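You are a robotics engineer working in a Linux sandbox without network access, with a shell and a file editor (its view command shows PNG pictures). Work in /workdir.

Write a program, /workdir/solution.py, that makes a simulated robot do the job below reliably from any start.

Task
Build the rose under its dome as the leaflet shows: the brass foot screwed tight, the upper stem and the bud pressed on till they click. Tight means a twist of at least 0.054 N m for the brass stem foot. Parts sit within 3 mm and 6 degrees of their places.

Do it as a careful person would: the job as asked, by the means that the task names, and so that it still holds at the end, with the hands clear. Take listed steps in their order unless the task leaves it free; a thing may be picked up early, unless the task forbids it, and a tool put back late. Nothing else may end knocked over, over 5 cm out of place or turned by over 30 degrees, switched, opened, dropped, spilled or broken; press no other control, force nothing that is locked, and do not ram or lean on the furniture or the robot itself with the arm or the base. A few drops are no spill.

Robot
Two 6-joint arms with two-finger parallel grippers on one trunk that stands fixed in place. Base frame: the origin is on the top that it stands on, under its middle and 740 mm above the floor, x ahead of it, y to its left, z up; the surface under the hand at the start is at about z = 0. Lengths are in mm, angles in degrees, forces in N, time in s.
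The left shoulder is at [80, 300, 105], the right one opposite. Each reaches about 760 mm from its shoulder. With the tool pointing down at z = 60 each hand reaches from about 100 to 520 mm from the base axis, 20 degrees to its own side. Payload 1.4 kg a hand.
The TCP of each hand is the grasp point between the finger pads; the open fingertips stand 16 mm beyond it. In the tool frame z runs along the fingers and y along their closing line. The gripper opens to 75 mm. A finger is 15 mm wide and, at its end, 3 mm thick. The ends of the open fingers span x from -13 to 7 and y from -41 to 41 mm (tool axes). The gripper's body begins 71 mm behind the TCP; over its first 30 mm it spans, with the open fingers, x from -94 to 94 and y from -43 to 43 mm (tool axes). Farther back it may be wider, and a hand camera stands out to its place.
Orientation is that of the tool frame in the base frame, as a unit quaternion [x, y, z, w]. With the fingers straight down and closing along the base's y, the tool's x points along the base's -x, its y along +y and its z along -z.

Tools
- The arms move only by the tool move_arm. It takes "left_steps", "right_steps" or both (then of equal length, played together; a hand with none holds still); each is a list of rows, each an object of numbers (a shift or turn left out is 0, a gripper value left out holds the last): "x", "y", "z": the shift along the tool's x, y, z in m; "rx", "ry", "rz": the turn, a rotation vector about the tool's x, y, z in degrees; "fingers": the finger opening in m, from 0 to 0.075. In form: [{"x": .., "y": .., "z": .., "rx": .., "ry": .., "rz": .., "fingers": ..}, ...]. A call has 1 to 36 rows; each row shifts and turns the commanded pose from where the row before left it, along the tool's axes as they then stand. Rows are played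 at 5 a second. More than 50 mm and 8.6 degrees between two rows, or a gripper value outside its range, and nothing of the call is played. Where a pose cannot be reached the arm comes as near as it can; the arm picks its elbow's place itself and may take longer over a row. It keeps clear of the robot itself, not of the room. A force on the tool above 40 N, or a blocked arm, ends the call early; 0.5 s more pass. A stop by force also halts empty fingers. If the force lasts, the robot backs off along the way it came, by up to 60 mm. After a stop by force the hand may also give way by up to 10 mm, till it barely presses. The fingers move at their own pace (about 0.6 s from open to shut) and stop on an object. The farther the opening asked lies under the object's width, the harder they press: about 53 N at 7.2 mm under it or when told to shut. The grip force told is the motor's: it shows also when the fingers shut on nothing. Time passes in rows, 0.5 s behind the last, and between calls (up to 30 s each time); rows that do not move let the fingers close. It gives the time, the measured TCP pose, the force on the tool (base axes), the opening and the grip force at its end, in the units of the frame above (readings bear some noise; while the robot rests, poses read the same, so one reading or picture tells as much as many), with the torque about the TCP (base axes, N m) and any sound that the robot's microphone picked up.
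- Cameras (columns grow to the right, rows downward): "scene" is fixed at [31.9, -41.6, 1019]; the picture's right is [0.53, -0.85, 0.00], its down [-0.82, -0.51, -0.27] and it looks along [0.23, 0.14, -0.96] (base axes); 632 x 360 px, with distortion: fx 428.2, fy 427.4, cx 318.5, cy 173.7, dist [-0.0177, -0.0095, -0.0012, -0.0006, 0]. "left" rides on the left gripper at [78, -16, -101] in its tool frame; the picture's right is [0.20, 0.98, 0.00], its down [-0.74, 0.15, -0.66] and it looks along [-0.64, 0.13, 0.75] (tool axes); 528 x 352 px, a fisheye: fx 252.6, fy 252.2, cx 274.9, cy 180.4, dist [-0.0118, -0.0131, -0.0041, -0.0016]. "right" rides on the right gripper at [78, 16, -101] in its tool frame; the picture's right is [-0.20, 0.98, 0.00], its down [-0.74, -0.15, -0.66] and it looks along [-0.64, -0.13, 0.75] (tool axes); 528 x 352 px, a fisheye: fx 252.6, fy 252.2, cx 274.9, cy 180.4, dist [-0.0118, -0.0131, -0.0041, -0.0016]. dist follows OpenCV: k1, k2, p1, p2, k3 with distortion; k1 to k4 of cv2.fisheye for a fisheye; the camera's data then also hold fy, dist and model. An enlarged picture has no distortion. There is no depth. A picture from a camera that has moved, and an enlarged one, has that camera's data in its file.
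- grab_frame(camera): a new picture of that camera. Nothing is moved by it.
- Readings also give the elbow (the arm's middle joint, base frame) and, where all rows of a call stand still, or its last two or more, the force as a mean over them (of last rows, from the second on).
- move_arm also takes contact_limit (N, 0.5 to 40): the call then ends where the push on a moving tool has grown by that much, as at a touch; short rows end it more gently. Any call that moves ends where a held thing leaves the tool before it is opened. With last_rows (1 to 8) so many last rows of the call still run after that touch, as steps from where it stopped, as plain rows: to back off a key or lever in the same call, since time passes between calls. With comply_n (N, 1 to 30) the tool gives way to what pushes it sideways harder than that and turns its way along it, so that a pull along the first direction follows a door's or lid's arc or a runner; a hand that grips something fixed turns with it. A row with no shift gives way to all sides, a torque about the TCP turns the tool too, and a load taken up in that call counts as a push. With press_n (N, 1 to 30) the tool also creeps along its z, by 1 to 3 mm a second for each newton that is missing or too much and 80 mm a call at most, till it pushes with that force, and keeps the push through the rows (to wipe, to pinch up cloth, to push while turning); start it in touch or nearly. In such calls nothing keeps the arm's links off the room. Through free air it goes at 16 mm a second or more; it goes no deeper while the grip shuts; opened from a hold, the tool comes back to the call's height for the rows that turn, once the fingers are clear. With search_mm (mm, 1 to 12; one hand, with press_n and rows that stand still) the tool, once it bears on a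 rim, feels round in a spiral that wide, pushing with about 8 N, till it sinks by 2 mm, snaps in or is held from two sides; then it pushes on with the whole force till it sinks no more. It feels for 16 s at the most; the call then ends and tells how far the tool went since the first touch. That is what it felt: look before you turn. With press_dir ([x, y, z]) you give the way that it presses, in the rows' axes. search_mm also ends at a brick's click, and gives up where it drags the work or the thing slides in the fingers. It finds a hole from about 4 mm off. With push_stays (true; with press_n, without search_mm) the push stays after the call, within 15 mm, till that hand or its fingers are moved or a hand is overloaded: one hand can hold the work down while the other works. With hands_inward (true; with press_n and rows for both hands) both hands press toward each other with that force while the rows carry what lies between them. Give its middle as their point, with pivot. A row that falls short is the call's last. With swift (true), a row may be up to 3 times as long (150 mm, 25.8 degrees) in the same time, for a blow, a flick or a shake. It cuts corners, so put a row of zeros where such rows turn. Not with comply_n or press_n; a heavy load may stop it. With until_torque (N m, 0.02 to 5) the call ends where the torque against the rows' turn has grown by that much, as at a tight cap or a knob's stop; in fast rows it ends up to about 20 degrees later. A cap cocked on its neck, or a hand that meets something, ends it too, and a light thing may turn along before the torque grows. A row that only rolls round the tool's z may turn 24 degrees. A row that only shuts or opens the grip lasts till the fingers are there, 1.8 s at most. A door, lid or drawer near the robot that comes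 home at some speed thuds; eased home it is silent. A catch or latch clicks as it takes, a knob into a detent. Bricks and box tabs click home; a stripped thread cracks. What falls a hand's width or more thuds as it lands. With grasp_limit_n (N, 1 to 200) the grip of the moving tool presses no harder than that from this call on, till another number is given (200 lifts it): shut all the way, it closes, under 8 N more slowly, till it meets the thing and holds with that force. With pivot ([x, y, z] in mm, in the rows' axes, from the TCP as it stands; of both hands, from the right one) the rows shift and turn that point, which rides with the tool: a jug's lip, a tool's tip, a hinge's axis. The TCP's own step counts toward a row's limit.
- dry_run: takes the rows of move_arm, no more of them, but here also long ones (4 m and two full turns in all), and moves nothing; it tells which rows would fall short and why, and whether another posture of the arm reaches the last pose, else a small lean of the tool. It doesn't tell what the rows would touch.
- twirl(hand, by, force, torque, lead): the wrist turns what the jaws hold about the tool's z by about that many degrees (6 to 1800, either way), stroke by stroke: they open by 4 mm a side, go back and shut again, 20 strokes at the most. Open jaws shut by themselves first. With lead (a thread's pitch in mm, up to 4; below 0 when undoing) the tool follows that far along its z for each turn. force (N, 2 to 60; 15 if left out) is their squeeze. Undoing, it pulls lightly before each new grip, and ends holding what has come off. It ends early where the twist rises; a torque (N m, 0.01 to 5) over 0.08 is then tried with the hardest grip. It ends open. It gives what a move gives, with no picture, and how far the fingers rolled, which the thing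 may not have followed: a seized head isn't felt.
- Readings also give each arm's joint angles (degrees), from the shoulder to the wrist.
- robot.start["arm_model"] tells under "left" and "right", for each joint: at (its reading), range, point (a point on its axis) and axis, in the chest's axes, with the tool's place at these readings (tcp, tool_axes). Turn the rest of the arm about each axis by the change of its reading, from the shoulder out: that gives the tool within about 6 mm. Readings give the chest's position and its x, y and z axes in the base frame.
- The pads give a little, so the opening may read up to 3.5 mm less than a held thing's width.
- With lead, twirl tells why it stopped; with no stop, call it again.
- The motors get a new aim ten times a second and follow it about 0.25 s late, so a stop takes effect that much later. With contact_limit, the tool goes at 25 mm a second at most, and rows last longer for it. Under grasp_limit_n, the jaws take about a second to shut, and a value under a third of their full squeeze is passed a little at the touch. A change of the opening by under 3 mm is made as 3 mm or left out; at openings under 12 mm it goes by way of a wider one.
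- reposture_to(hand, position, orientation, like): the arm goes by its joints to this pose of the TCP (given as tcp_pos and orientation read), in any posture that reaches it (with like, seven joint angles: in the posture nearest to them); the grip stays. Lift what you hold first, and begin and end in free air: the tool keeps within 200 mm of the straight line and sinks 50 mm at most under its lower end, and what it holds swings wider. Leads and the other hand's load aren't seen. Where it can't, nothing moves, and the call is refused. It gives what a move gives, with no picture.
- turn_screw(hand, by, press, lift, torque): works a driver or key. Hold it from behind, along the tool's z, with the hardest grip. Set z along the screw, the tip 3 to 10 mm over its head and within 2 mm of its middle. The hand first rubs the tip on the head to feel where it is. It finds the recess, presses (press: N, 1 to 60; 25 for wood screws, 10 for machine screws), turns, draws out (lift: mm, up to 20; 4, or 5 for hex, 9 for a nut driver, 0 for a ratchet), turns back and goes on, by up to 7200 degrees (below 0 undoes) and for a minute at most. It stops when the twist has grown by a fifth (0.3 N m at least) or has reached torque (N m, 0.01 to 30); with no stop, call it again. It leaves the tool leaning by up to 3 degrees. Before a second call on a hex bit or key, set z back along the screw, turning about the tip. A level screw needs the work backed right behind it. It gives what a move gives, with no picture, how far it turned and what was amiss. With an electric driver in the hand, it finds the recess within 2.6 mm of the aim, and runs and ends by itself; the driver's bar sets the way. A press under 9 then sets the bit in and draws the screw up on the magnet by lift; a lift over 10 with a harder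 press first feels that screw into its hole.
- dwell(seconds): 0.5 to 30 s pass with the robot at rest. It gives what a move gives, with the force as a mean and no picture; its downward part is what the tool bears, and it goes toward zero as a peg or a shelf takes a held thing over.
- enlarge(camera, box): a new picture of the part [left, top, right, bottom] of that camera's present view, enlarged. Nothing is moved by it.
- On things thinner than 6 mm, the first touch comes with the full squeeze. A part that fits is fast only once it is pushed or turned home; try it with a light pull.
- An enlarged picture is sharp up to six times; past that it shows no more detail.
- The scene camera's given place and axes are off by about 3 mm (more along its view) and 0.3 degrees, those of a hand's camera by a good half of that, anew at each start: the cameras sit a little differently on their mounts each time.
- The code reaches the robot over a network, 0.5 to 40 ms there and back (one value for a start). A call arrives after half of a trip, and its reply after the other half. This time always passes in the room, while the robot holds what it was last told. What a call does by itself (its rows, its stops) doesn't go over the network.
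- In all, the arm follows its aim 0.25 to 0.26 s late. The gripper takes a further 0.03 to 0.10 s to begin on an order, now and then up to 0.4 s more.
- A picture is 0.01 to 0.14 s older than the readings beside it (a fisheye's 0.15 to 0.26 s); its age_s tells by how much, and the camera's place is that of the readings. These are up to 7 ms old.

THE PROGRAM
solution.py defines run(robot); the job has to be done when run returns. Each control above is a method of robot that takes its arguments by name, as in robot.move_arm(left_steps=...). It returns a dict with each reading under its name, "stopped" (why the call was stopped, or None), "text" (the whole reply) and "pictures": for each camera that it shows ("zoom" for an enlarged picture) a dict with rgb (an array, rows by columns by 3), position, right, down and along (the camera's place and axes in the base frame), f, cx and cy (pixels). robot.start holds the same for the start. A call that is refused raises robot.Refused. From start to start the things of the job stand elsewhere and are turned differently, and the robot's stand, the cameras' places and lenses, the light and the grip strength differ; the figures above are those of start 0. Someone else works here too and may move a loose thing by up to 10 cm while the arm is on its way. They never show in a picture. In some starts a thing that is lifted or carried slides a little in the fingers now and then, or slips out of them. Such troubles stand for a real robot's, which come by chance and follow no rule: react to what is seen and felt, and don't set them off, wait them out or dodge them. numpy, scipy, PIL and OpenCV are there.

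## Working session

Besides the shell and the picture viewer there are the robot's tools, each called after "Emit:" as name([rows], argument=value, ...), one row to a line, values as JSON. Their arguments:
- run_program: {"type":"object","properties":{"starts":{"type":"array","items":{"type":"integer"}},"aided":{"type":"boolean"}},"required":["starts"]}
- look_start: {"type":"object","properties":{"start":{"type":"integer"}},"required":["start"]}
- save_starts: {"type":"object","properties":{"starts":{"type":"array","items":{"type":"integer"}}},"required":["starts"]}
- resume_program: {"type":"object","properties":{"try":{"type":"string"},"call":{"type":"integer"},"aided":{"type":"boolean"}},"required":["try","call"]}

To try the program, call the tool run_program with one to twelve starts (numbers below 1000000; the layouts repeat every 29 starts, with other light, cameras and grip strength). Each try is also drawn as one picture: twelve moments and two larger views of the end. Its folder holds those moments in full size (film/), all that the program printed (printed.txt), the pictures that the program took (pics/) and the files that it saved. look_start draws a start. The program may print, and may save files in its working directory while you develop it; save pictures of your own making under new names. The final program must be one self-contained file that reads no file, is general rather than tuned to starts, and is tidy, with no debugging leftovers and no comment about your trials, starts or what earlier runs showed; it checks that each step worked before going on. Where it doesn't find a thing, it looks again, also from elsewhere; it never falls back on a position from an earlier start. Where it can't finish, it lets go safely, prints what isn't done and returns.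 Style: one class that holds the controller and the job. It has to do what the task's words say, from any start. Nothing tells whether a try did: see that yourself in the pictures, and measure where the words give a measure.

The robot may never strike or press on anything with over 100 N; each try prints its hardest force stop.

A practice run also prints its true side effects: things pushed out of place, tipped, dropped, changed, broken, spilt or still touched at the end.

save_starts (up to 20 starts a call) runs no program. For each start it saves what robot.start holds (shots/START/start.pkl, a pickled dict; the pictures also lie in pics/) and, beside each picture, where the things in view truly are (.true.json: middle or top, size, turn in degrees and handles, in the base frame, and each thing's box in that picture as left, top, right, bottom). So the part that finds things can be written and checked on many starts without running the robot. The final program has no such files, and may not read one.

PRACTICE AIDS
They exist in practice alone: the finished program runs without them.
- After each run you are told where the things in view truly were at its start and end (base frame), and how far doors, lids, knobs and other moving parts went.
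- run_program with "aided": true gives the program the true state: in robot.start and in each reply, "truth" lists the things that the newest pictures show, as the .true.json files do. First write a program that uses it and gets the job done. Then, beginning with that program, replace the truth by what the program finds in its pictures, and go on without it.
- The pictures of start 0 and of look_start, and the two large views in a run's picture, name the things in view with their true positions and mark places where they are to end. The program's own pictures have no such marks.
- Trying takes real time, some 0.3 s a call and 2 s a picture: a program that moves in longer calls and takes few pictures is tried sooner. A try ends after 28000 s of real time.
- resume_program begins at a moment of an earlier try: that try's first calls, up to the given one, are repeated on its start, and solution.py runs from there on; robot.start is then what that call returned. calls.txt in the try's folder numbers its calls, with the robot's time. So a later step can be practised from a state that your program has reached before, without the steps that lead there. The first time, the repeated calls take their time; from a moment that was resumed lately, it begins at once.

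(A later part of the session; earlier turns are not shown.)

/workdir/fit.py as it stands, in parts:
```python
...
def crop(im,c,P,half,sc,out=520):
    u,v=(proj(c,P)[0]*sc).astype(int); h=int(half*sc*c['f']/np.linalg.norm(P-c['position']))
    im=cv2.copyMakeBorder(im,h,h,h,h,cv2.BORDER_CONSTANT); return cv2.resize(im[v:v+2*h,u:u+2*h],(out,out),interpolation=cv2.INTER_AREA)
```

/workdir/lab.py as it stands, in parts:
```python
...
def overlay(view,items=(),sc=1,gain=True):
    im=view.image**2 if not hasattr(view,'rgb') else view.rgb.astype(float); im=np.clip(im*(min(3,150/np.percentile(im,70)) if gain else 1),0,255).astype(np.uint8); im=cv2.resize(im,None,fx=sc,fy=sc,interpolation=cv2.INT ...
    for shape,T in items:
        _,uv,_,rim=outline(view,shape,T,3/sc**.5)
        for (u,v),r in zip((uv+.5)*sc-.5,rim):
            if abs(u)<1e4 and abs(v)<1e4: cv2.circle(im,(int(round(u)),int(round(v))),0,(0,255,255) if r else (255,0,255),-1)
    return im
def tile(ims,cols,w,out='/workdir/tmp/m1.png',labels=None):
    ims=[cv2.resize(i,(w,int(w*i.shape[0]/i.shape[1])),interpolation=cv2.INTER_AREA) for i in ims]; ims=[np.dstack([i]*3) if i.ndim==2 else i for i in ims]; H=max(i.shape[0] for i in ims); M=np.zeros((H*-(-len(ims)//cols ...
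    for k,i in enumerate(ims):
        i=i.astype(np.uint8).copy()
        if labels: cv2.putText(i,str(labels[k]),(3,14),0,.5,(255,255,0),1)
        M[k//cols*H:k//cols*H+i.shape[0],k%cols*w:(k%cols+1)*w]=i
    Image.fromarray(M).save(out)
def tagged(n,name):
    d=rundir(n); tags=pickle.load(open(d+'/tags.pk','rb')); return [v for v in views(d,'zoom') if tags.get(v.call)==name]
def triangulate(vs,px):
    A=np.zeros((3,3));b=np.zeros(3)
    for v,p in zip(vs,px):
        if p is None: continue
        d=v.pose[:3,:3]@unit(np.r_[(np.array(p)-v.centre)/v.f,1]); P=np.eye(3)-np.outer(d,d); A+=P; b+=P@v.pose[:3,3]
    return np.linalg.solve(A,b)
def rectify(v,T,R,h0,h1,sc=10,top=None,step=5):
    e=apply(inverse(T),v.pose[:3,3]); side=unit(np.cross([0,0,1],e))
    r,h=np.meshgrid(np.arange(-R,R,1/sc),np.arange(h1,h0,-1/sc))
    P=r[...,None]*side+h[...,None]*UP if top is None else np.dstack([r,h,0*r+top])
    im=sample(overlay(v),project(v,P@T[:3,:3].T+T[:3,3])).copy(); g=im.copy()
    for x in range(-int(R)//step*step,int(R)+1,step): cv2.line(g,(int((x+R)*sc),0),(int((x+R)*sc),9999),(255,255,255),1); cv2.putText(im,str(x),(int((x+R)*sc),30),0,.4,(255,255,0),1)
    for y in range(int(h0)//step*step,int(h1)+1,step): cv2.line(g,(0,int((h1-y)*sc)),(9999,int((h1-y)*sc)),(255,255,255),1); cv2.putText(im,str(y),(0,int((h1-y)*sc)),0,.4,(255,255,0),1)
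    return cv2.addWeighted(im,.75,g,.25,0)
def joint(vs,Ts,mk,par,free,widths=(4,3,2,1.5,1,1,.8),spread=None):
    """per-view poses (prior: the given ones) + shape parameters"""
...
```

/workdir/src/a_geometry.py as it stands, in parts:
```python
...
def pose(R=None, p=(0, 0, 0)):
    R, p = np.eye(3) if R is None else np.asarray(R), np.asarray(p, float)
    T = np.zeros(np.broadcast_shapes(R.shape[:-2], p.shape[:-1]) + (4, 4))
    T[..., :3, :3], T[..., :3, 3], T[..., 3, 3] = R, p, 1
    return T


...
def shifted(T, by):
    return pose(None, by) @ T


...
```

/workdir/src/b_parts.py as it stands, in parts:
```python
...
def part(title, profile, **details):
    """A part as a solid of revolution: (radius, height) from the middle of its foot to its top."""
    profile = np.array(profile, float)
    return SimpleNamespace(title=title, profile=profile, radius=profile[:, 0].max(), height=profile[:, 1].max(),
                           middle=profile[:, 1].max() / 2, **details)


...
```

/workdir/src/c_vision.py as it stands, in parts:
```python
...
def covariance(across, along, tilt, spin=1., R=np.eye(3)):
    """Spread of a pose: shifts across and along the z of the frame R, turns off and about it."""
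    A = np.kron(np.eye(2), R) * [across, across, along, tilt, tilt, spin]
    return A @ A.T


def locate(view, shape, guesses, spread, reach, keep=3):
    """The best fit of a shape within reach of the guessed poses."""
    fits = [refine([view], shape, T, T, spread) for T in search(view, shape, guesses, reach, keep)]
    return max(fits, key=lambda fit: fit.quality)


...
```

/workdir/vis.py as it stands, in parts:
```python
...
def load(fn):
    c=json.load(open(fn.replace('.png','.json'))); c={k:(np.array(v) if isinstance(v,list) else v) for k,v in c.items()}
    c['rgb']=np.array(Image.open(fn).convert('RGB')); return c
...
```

View /workdir/tmp/m1.png

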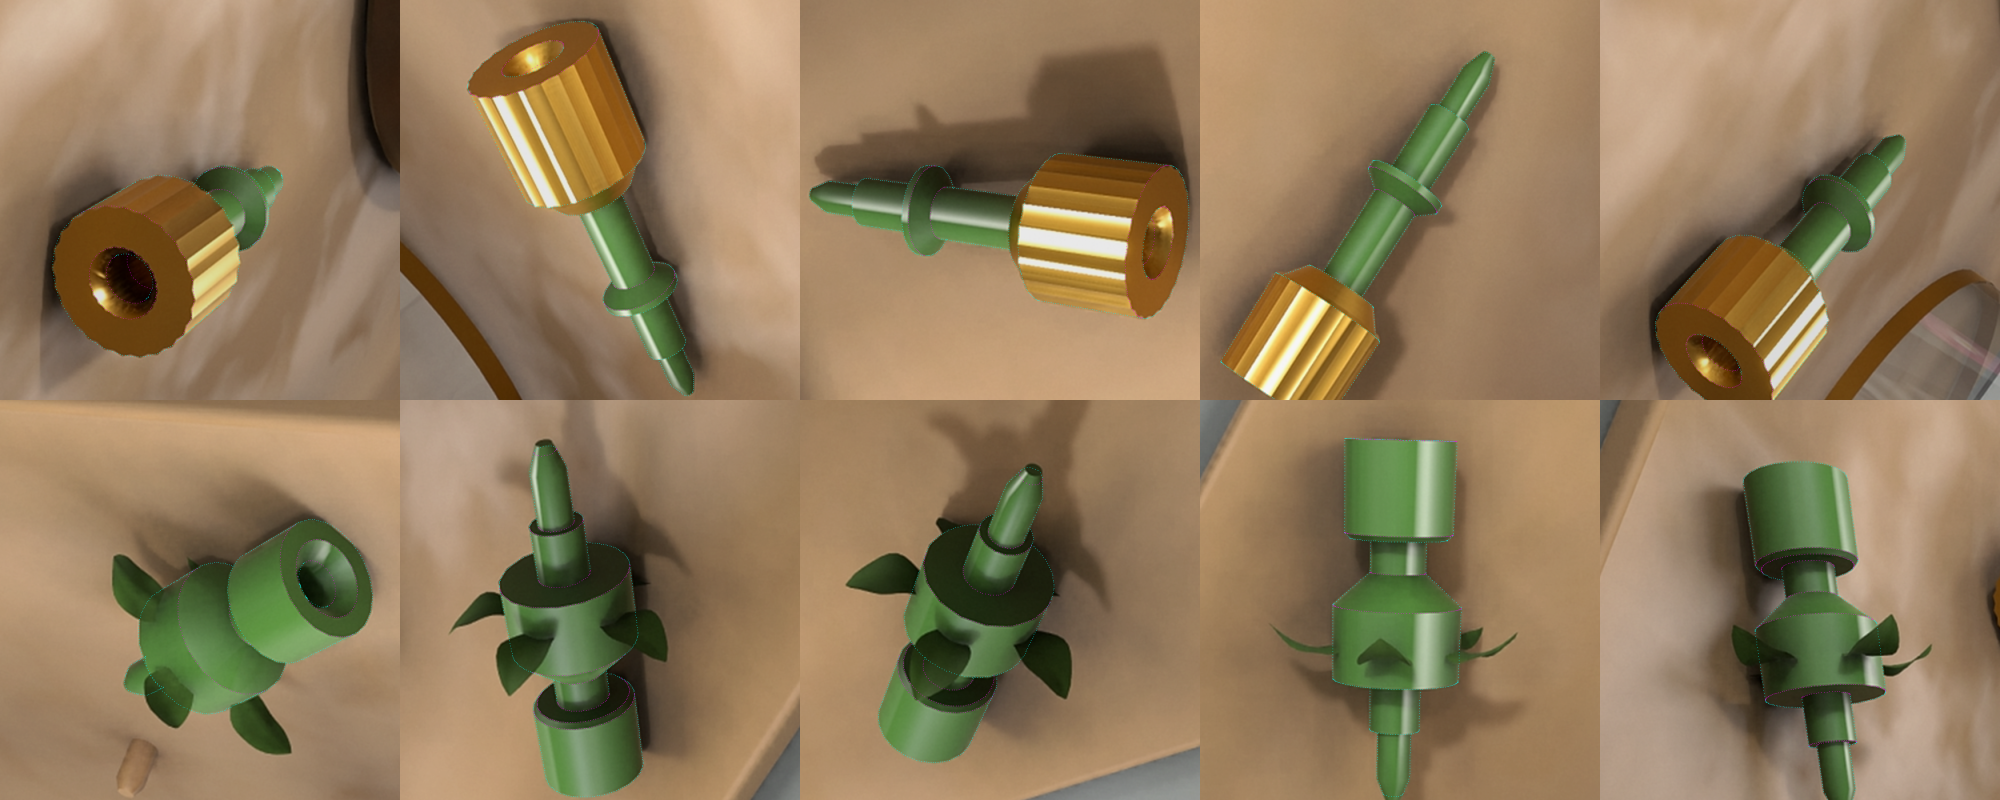

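View /workdir/tmp/m2.png

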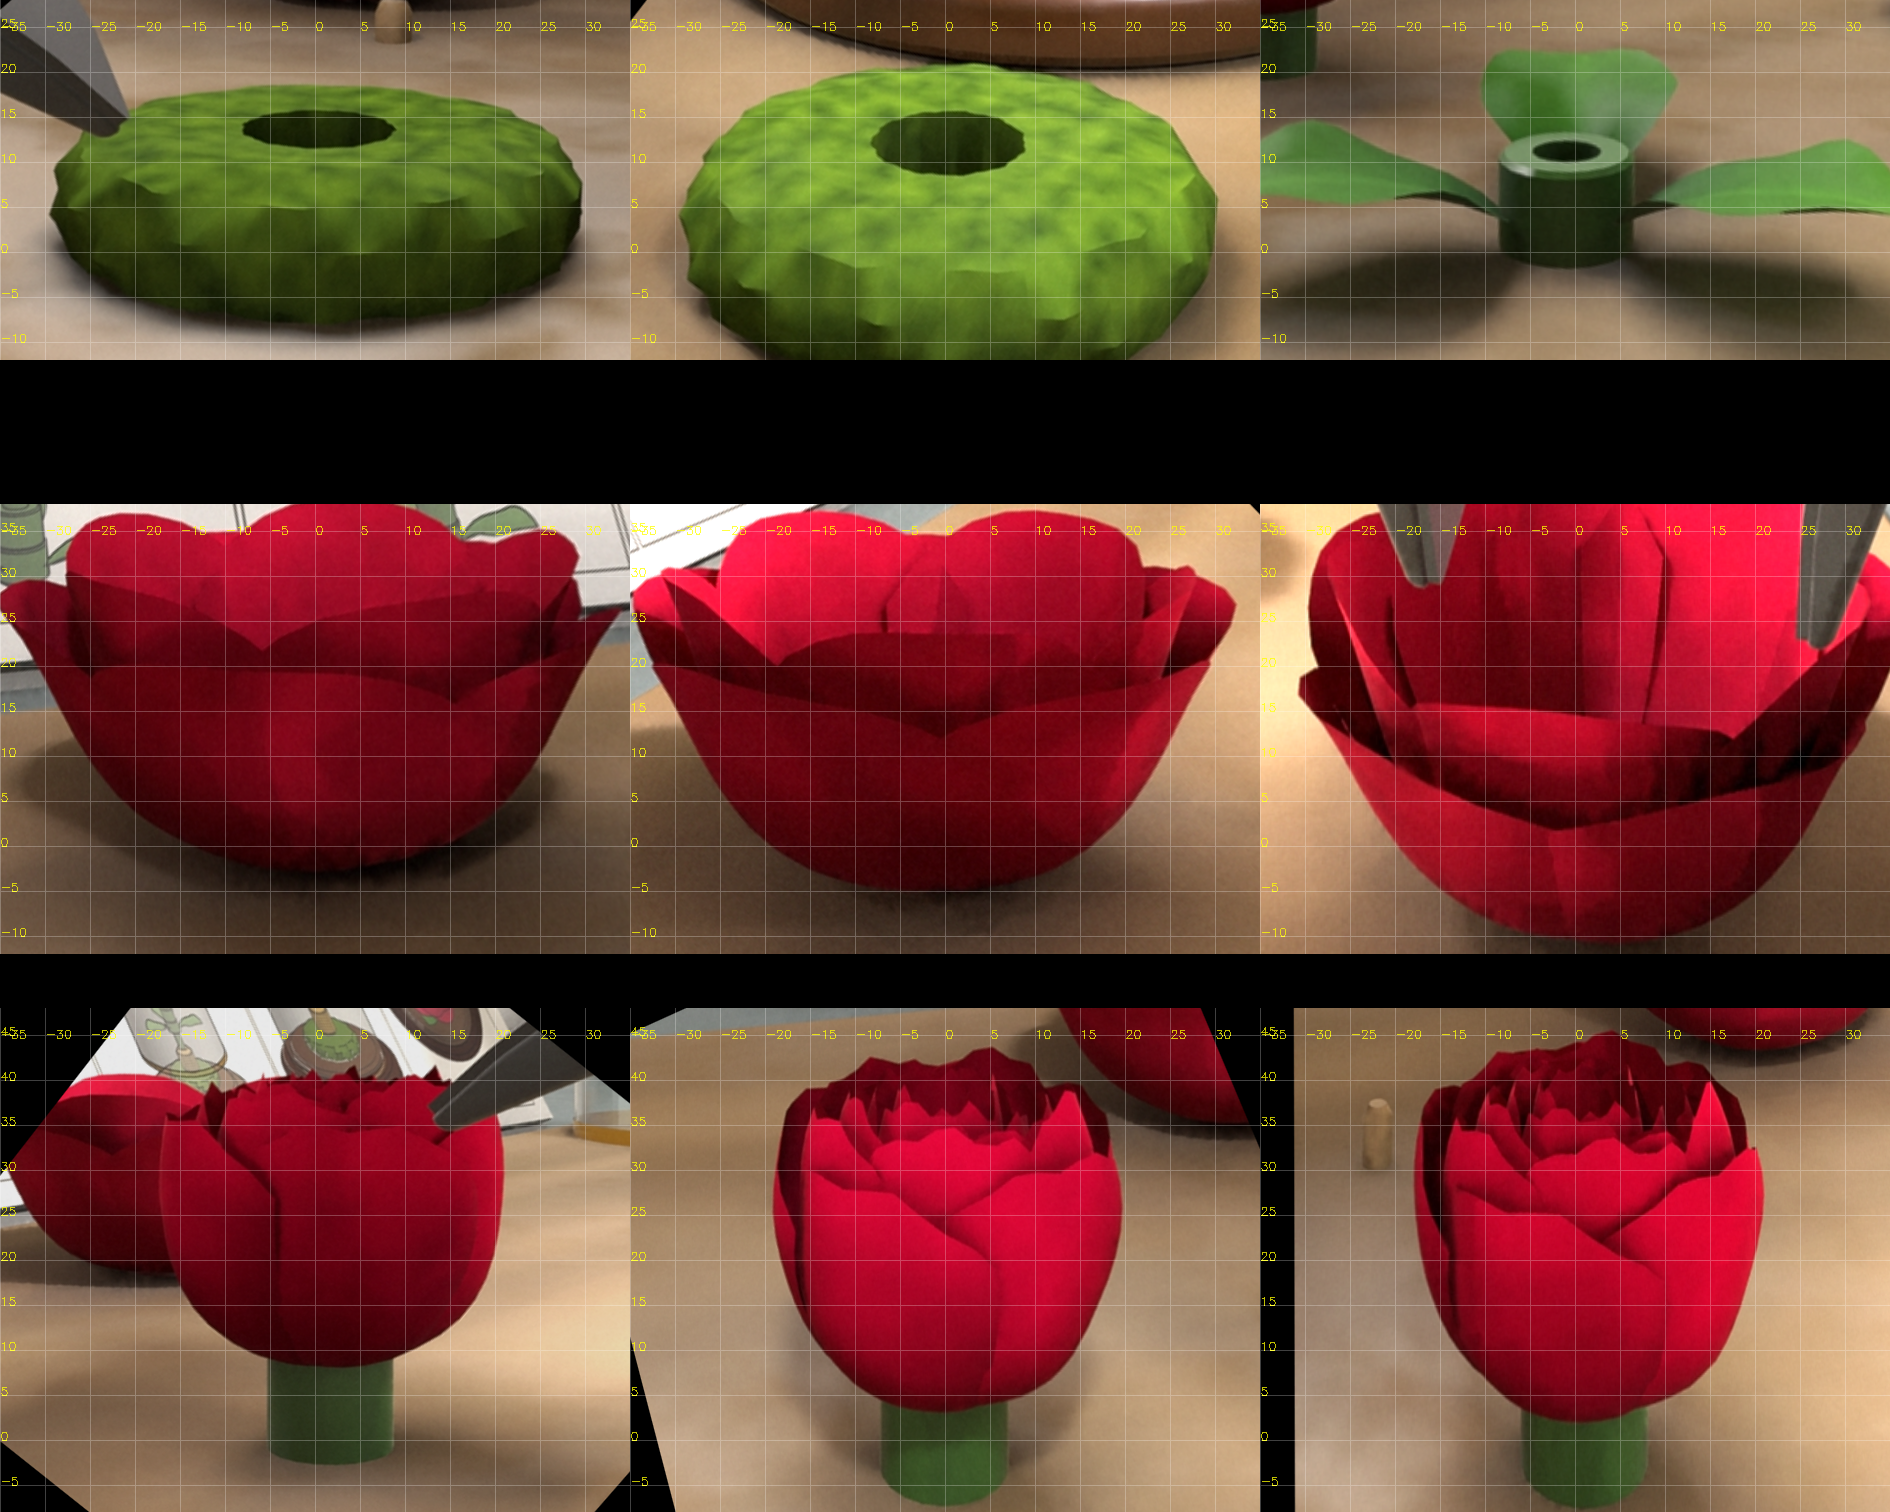

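```bash
cd /workdir; cat > tmp/a.py <<'E'
exec(open('/workdir/lab.py').read())
up=pickle.load(open('tmp/up.pk','rb')); ims=[]
def go(vs,T0,mk,p,free=None,reach=4,crop=(100,950)):
    sh=part('',mk(p)); T=[locate(v,sh,[T0],covariance(1.5,1.5,.3),reach).pose for v in vs]
    T,p=joint(vs,T,mk,p,free or list(p),spread=covariance(.7,.7,.2)); T,p=joint(vs,T,mk,p,free or list(p),widths=(2,1.5,1.5,1),spread=covariance(.7,.7,.2))
    print(np.round(mk(p),1).tolist())
    for v,t in zip(vs,T): ims.append(overlay(v,[(part('',mk(p)),t)],2)[crop[0]:crop[1],crop[0]:crop[1]])
    return T,p
def mkm(p):
    p=SimpleNamespace(**p); return [(p.rh,0),(p.r0,0),(p.r1,4),(p.r2,p.h2),(p.r3,p.h3),(p.rh,p.H),(p.rh,0)]
go(tagged(14,'moss'),up['moss'],mkm,dict(rh=8.3,r0=28,r1=29,r2=27.5,h2=8.5,r3=22,h3=11,H=12))
def mkl(p):
    p=SimpleNamespace(**p); return [(p.rh,0),(p.R,0),(p.R,p.h1),(p.r2,p.H),(p.rh,p.H),(p.rh,0)]
T,p=go(tagged(14,'leaf'),up['leaf'],mkl,dict(rh=3.8,R=7.5,h1=9.4,r2=6.9,H=10),crop=(380,680)); pickle.dump(T,open('tmp/leafT.pk','wb'))
def mkc(p):
    p=SimpleNamespace(**p); return [(p.rh,0),(p.r0,0),(p.r1,3),(p.r2,7),(p.r3,13),(p.r4,20),(p.r5,p.H),(p.r5-1,p.H),(p.r3-3,13),(p.r1-3,3),(p.R,2),(p.R,p.h1),(p.rh,p.h1),(p.rh,0)]
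T,p=go(tagged(17,'cup'),up['cup'],mkc,dict(rh=3.8,r0=9,r1=17,r2=22.5,r3=27,r4=31,r5=33,H=25,R=7,h1=6),crop=(0,1056)); pickle.dump(T,open('tmp/cupT.pk','wb'))
def mkb(p):
    p=SimpleNamespace(**p); return [(0,8),(2.8,8),(2.8,1.9),(4.7,0),(p.R,0),(p.R,p.h1),(p.r1,13),(p.r2,17),(p.r3,22),(p.r4,28),(p.r5,p.h5),(p.r6,p.H),(0,p.H)]
go(tagged(17,'bud'),up['bud'],mkb,dict(R=7,h1=10,r1=12,r2=16,r3=18,r4=19,r5=18.5,h5=35,r6=13,H=40))
tile(ims,6,330)
vs=tagged(17,'knob'); k=528/320
c=triangulate(vs,[np.array([1388-1280,818-640])*k,np.array([1748-1600,868-640])*k,np.array([184,1180-960])*k,np.array([430-320,1138-960])*k]); print(c)
T=pose(None,[c[0],c[1],9]); ims=[rectify(v,T,25,140,190,sc=10) for v in vs[:2]]+[rectify(v,T,70,-15,195,sc=4,step=10) for v in tagged(17,'dome')[:2]]
tile(ims,4,500,out='tmp/m2.png'); pickle.dump(T,open('tmp/domeT.pk','wb'))
E
python tmp/a.py
```

```text
q [0.42 0.34 0.36 0.39 0.4  0.3 ] rh=8.38 r0=27.64 r1=28.98 r2=27.60 h2=8.93 r3=21.22 h3=11.77 H=11.93
mean [270.31 161.72   8.69] [-0.   -0.01  1.  ] scatter [0.51 0.25 1.19]
q [0.48 0.38 0.43 0.45 0.48 0.39] rh=8.40 r0=27.53 r1=28.98 r2=27.62 h2=9.06 r3=21.41 h3=11.80 H=11.96
mean [270.33 161.73   8.6 ] [-0.   -0.01  1.  ] scatter [0.5  0.33 1.16]
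[[8.4, 0.0], [27.5, 0.0], [29.0, 4.0], [27.6, 9.1], [21.4, 11.8], [8.4, 12.0], [8.4, 0.0]]
q [0.89 0.86 0.8  0.8  0.71 0.75] rh=3.70 R=7.45 h1=9.42 r2=6.88 H=10.06
mean [248.94 299.8    8.85] [ 0. -0.  1.] scatter [0.93 0.9  1.04]
q [0.91 0.87 0.83 0.82 0.75 0.8 ] rh=3.70 R=7.43 h1=9.42 r2=6.89 H=10.07
mean [248.91 299.8    8.85] [ 0. -0.  1.] scatter [0.93 0.91 1.04]
[[3.7, 0.0], [7.4, 0.0], [7.4, 9.4], [6.9, 10.1], [3.7, 10.1], [3.7, 0.0]]
q [0.27 0.28 0.24 0.22 0.27 0.28] rh=3.65 r0=9.00 r1=16.79 r2=22.09 r3=26.89 r4=30.43 r5=32.56 H=25.06 R=7.02 h1=5.81
mean [417.76 213.69  11.74] [-0.01  0.    1.  ] scatter [0.75 0.89 1.55]
q [0.31 0.33 0.28 0.27 0.32 0.32] rh=3.68 r0=9.00 r1=16.75 r2=22.01 r3=26.87 r4=30.37 r5=32.53 H=25.11 R=7.02 h1=5.68
mean [417.86 213.64  11.74] [-0.01  0.    1.  ] scatter [0.74 0.88 1.46]
[[3.7, 0.0], [9.0, 0.0], [16.8, 3.0], [22.0, 7.0], [26.9, 13.0], [30.4, 20.0], [32.5, 25.1], [31.5, 25.1], [23.9, 13.0], [13.8, 3.0], [7.0, 2.0], [7.0, 5.7], [3.7, 5.7], [3.7, 0.0]]
q [0.47 0.34 0.34 0.3  0.34 0.39] R=6.92 h1=10.41 r1=12.04 r2=15.85 r3=17.78 r4=18.96 r5=18.25 h5=34.83 r6=12.81 H=39.95
mean [335.7  288.02   7.31] [-0. -0.  1.] scatter [0.56 0.74 0.59]
q [0.53 0.38 0.39 0.35 0.39 0.44] R=6.92 h1=10.41 r1=12.10 r2=15.90 r3=17.79 r4=19.01 r5=18.24 h5=34.76 r6=12.79 H=39.92
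mean [335.69 288.09   7.35] [ 0.   -0.01  1.  ] scatter [0.6  0.73 0.6 ]
[[0.0, 8.0], [2.8, 8.0], [2.8, 1.9], [4.7, 0.0], [6.9, 0.0], [6.9, 10.4], [12.1, 13.0], [15.9, 17.0], [17.8, 22.0], [19.0, 28.0], [18.2, 34.8], [12.8, 39.9], [0.0, 39.9]]
[417.43 -82.64 189.54]
```

View /workdir/tmp/m1.png

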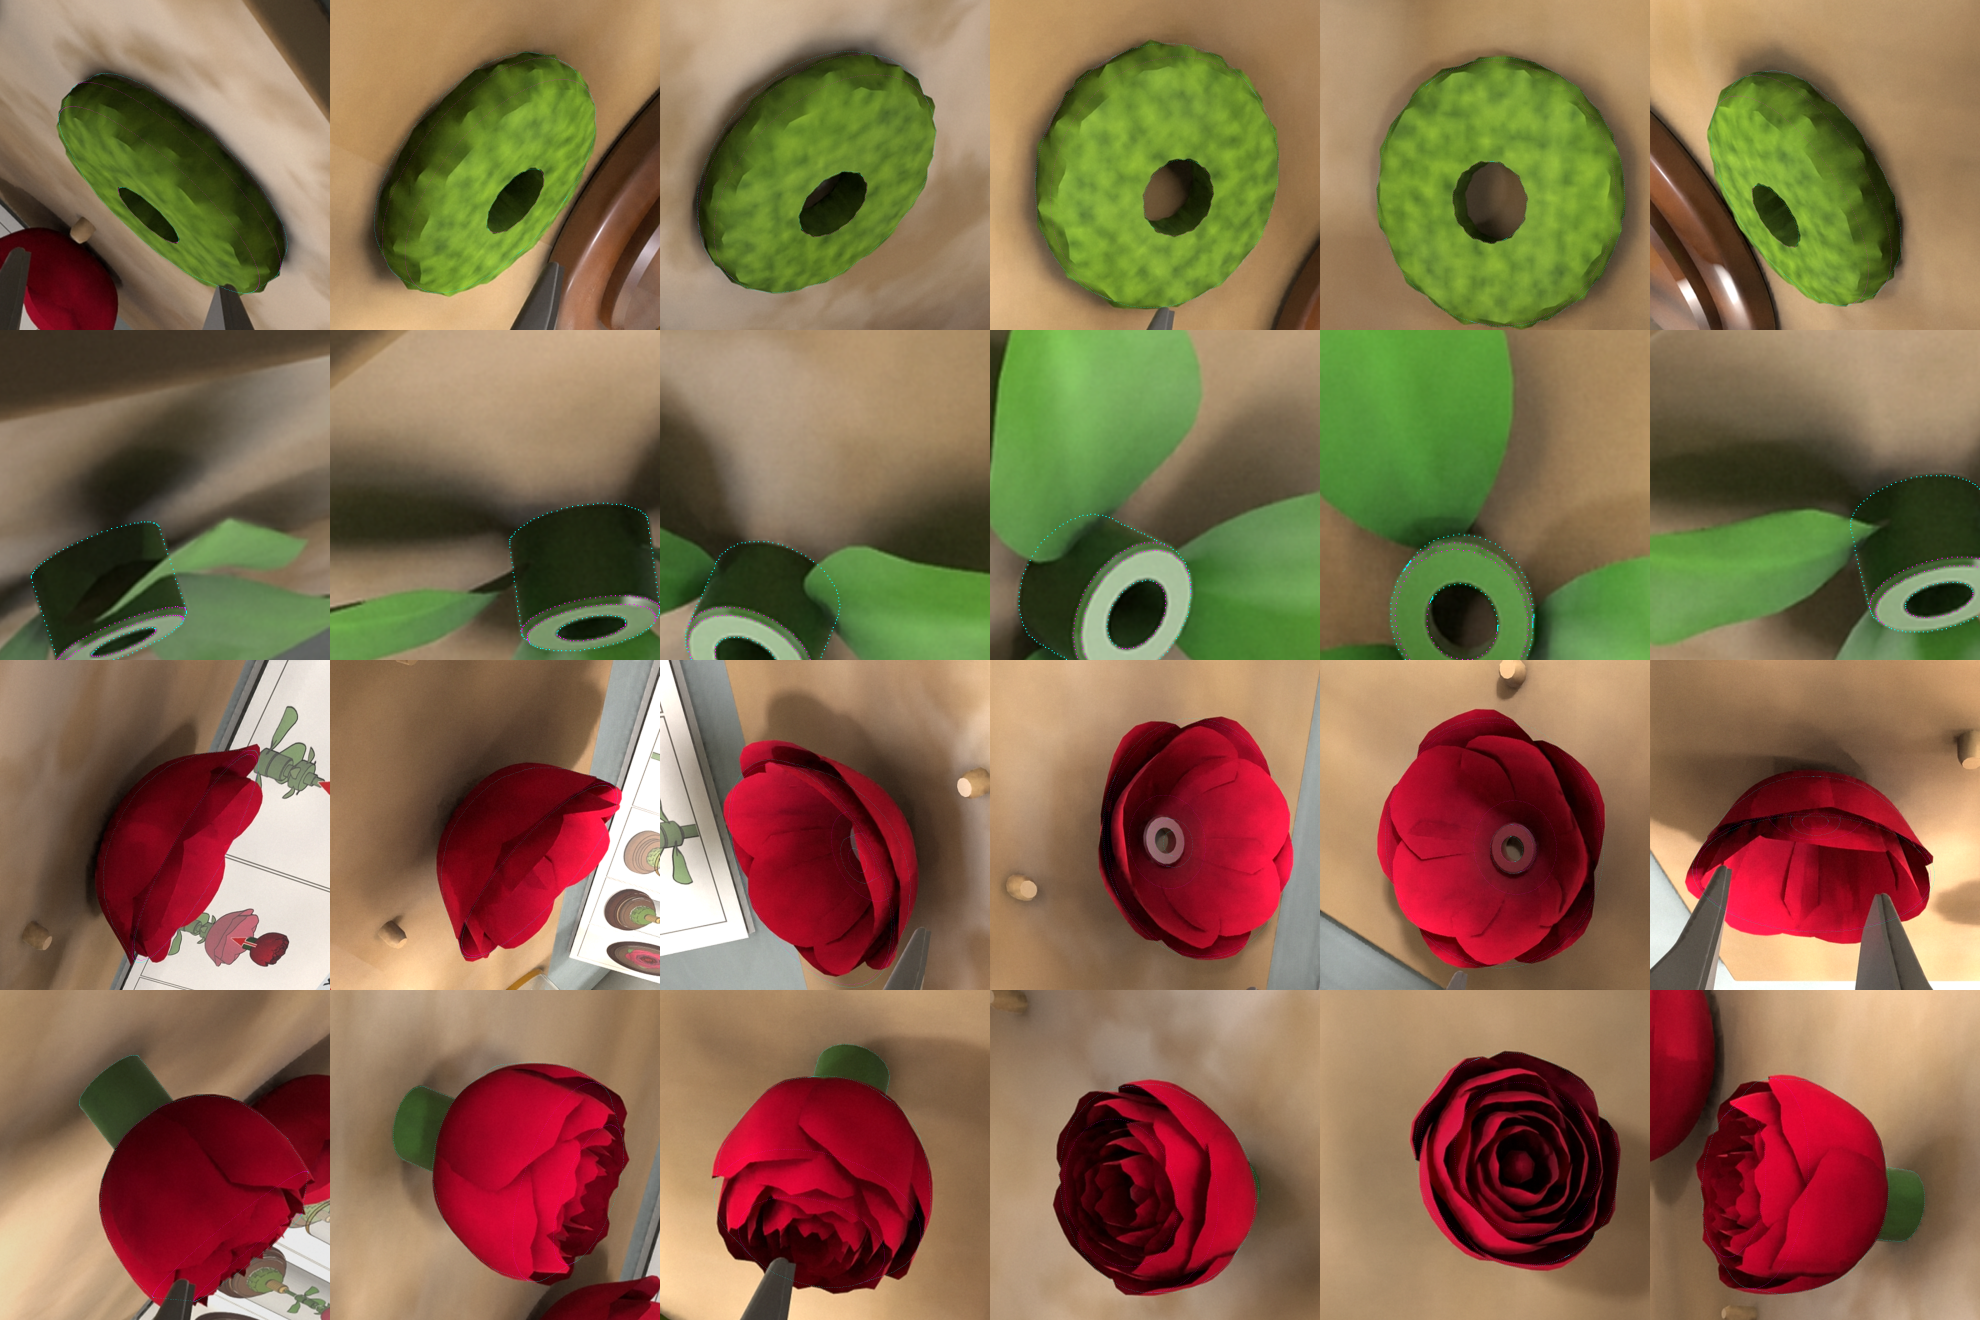

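View /workdir/tmp/m2.png

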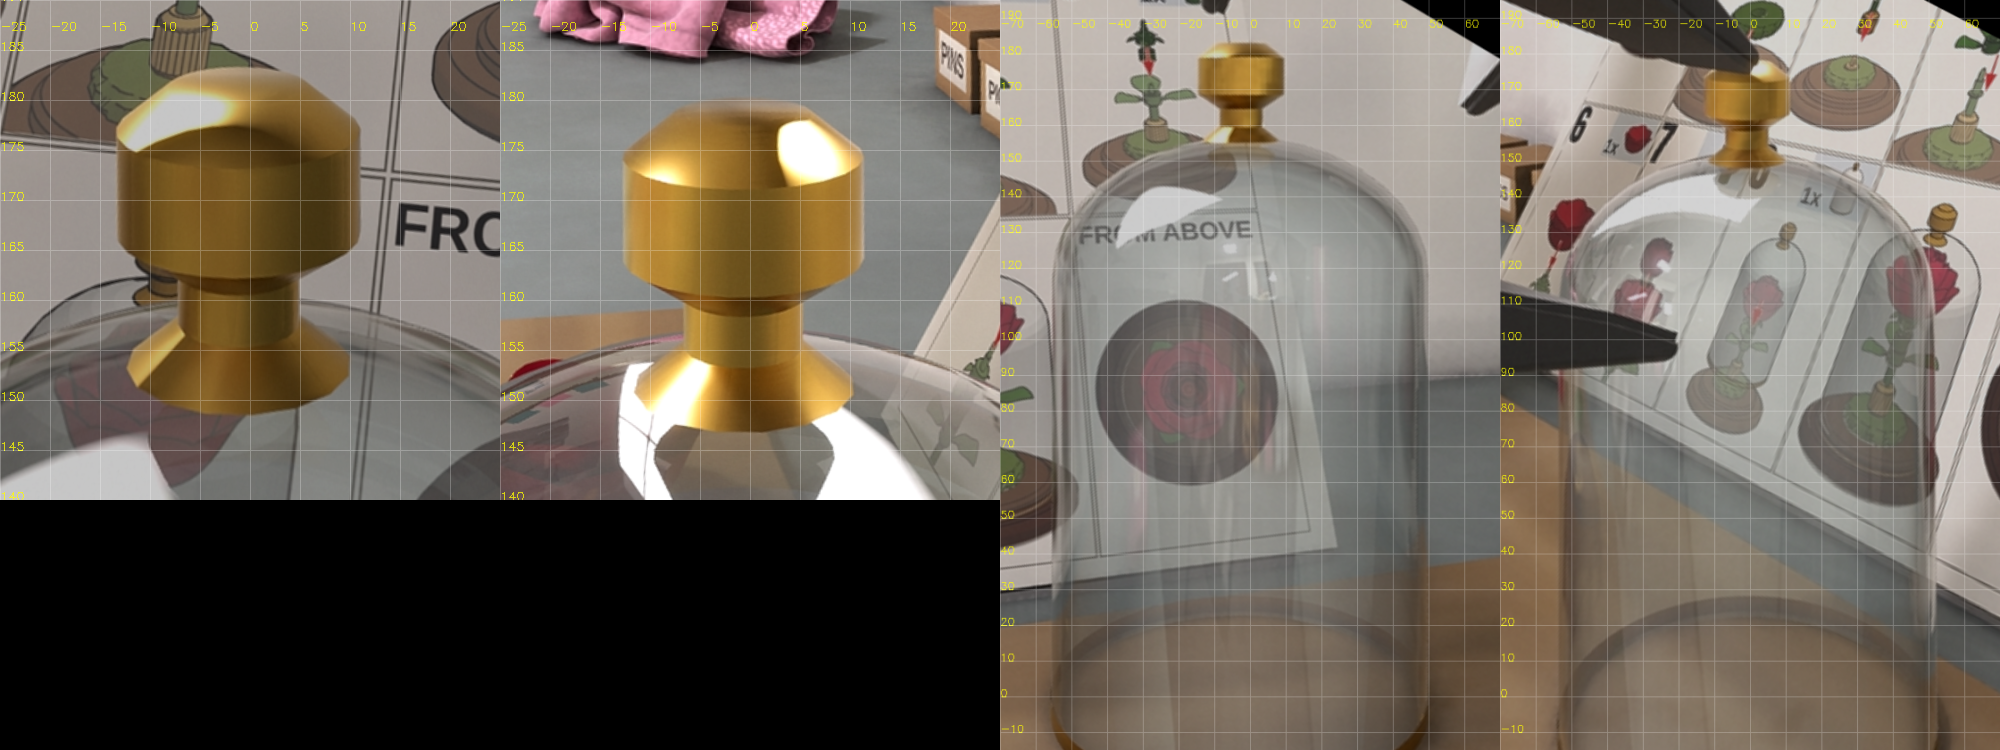

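```bash
cd /workdir; cat > tmp/a.py <<'E'
exec(open('/workdir/lab.py').read())
T0=pickle.load(open('tmp/domeT.pk','rb')); ims=[]
def knob(p):
    p=SimpleNamespace(**p); return [(p.k0,p.g0),(p.k1,p.g1),(p.k1,p.g2),(p.k2,p.g3),(p.k2,p.g4),(p.k3,p.g5),(0,181)]
pk=dict(k0=11,g0=152.5,k1=6,g1=157,g2=162,k2=12,g3=166,g4=176.3,k3=6,g5=180.3)
mk=lambda p:[(0,0)]+[(r,h-150) for r,h in [(0,p['g0'])]+knob(p)][0:]
mk=lambda p:[(r,h-150) for r,h in [(0,p['g0'])]+knob(p)]
vs=tagged(17,'knob'); Tk=shifted(T0,[0,0,150]); sh=part('',mk(pk))
T=[locate(v,sh,[Tk],covariance(3,3,.5),6).pose for v in vs]
T,pk=joint(vs,T,mk,pk,list(pk),spread=covariance(2,2,.3))
ims+=[overlay(v,[(part('',mk(pk)),t)],2) for v,t in zip(vs,T)]
def mkd(p):
    q=SimpleNamespace(**p); a=np.radians([15,30,45,60,72])
    return [(q.ri,0),(q.R,0),(q.R,q.h1),(q.rg,q.h1),(q.rg,q.h2)]+[(q.rg*np.cos(t),q.h2+(q.h3-q.h2)*np.sin(t)) for t in a]+knob(pk)
pd=dict(ri=50,R=52.5,h1=5,rg=51.8,h2=115,h3=153.3)
vs=tagged(17,'dome'); sh=part('',mkd(pd))
T=[locate(v,sh,[shifted(T0,[-2,0,0])],covariance(4,4,.5),10).pose for v in vs]
T,pd=joint(vs,T,mkd,pd,list(pd),spread=covariance(3,3,.5))
ims+=[overlay(v,[(part('',mkd(pd)),t)],2) for v,t in zip(vs,T)]
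print(np.round(mkd(pd),1).tolist())
tile(ims,4,500)
vs=tagged(14,'leaf'); T=pickle.load(open('tmp/leafT.pk','rb'))
ims=[rectify(vs[i],pose(None,T[i][:3,3]),55,-55,55,sc=6,top=8,step=10) for i in (3,4)]+[rectify(vs[i],T[i],55,-10,30,sc=6) for i in (0,1,5)]
vs=tagged(17,'cup'); T=pickle.load(open('tmp/cupT.pk','rb'))
ims+=[rectify(vs[i],pose(None,T[i][:3,3]),55,-55,55,sc=6,top=24,step=10) for i in (4,)]
tile(ims,3,660,out='tmp/m2.png'); print(vs[0].truth['leaf'],vs[0].truth['cup'])
E
python tmp/a.py
```

```text
q [0.7  0.68 0.7  0.71] k0=10.92 g0=152.91 k1=5.92 g1=156.94 g2=161.92 k2=11.99 g3=165.97 g4=176.05 k3=6.46 g5=180.37
mean [416.39 -81.79 159.34] [-0.  0.  1.] scatter [0.67 0.38 1.38]
q [0.67 0.69 0.77 0.8 ] ri=50.00 R=51.53 h1=4.74 rg=51.46 h2=114.11 h3=153.74
mean [415.01 -83.18   7.67] [0.01 0.01 1.  ] scatter [1.16 2.44 1.78]
[[50.0, 0.0], [51.5, 0.0], [51.5, 4.7], [51.5, 4.7], [51.5, 114.1], [49.7, 124.4], [44.6, 133.9], [36.4, 142.1], [25.7, 148.4], [15.9, 151.8], [10.9, 152.9], [5.9, 156.9], [5.9, 161.9], [12.0, 166.0], [12.0, 176.0], [6.5, 180.4], [0.0, 181.0]]
{'name': 'leaf trio', 'centre': [240.0, 292.0, 16.0], 'size': [64.0, 70.0, 14.0], 'yaw': -165.0, 'tilt': 0, 'foot_top_z': [9.0, 23.0]} {'name': 'petal cup', 'centre': [416.0, 207.0, 23.0], 'size': [58.0, 56.0, 27.0], 'yaw': 75.0, 'tilt': 0, 'foot_top_z': [9.0, 36.0]}
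```

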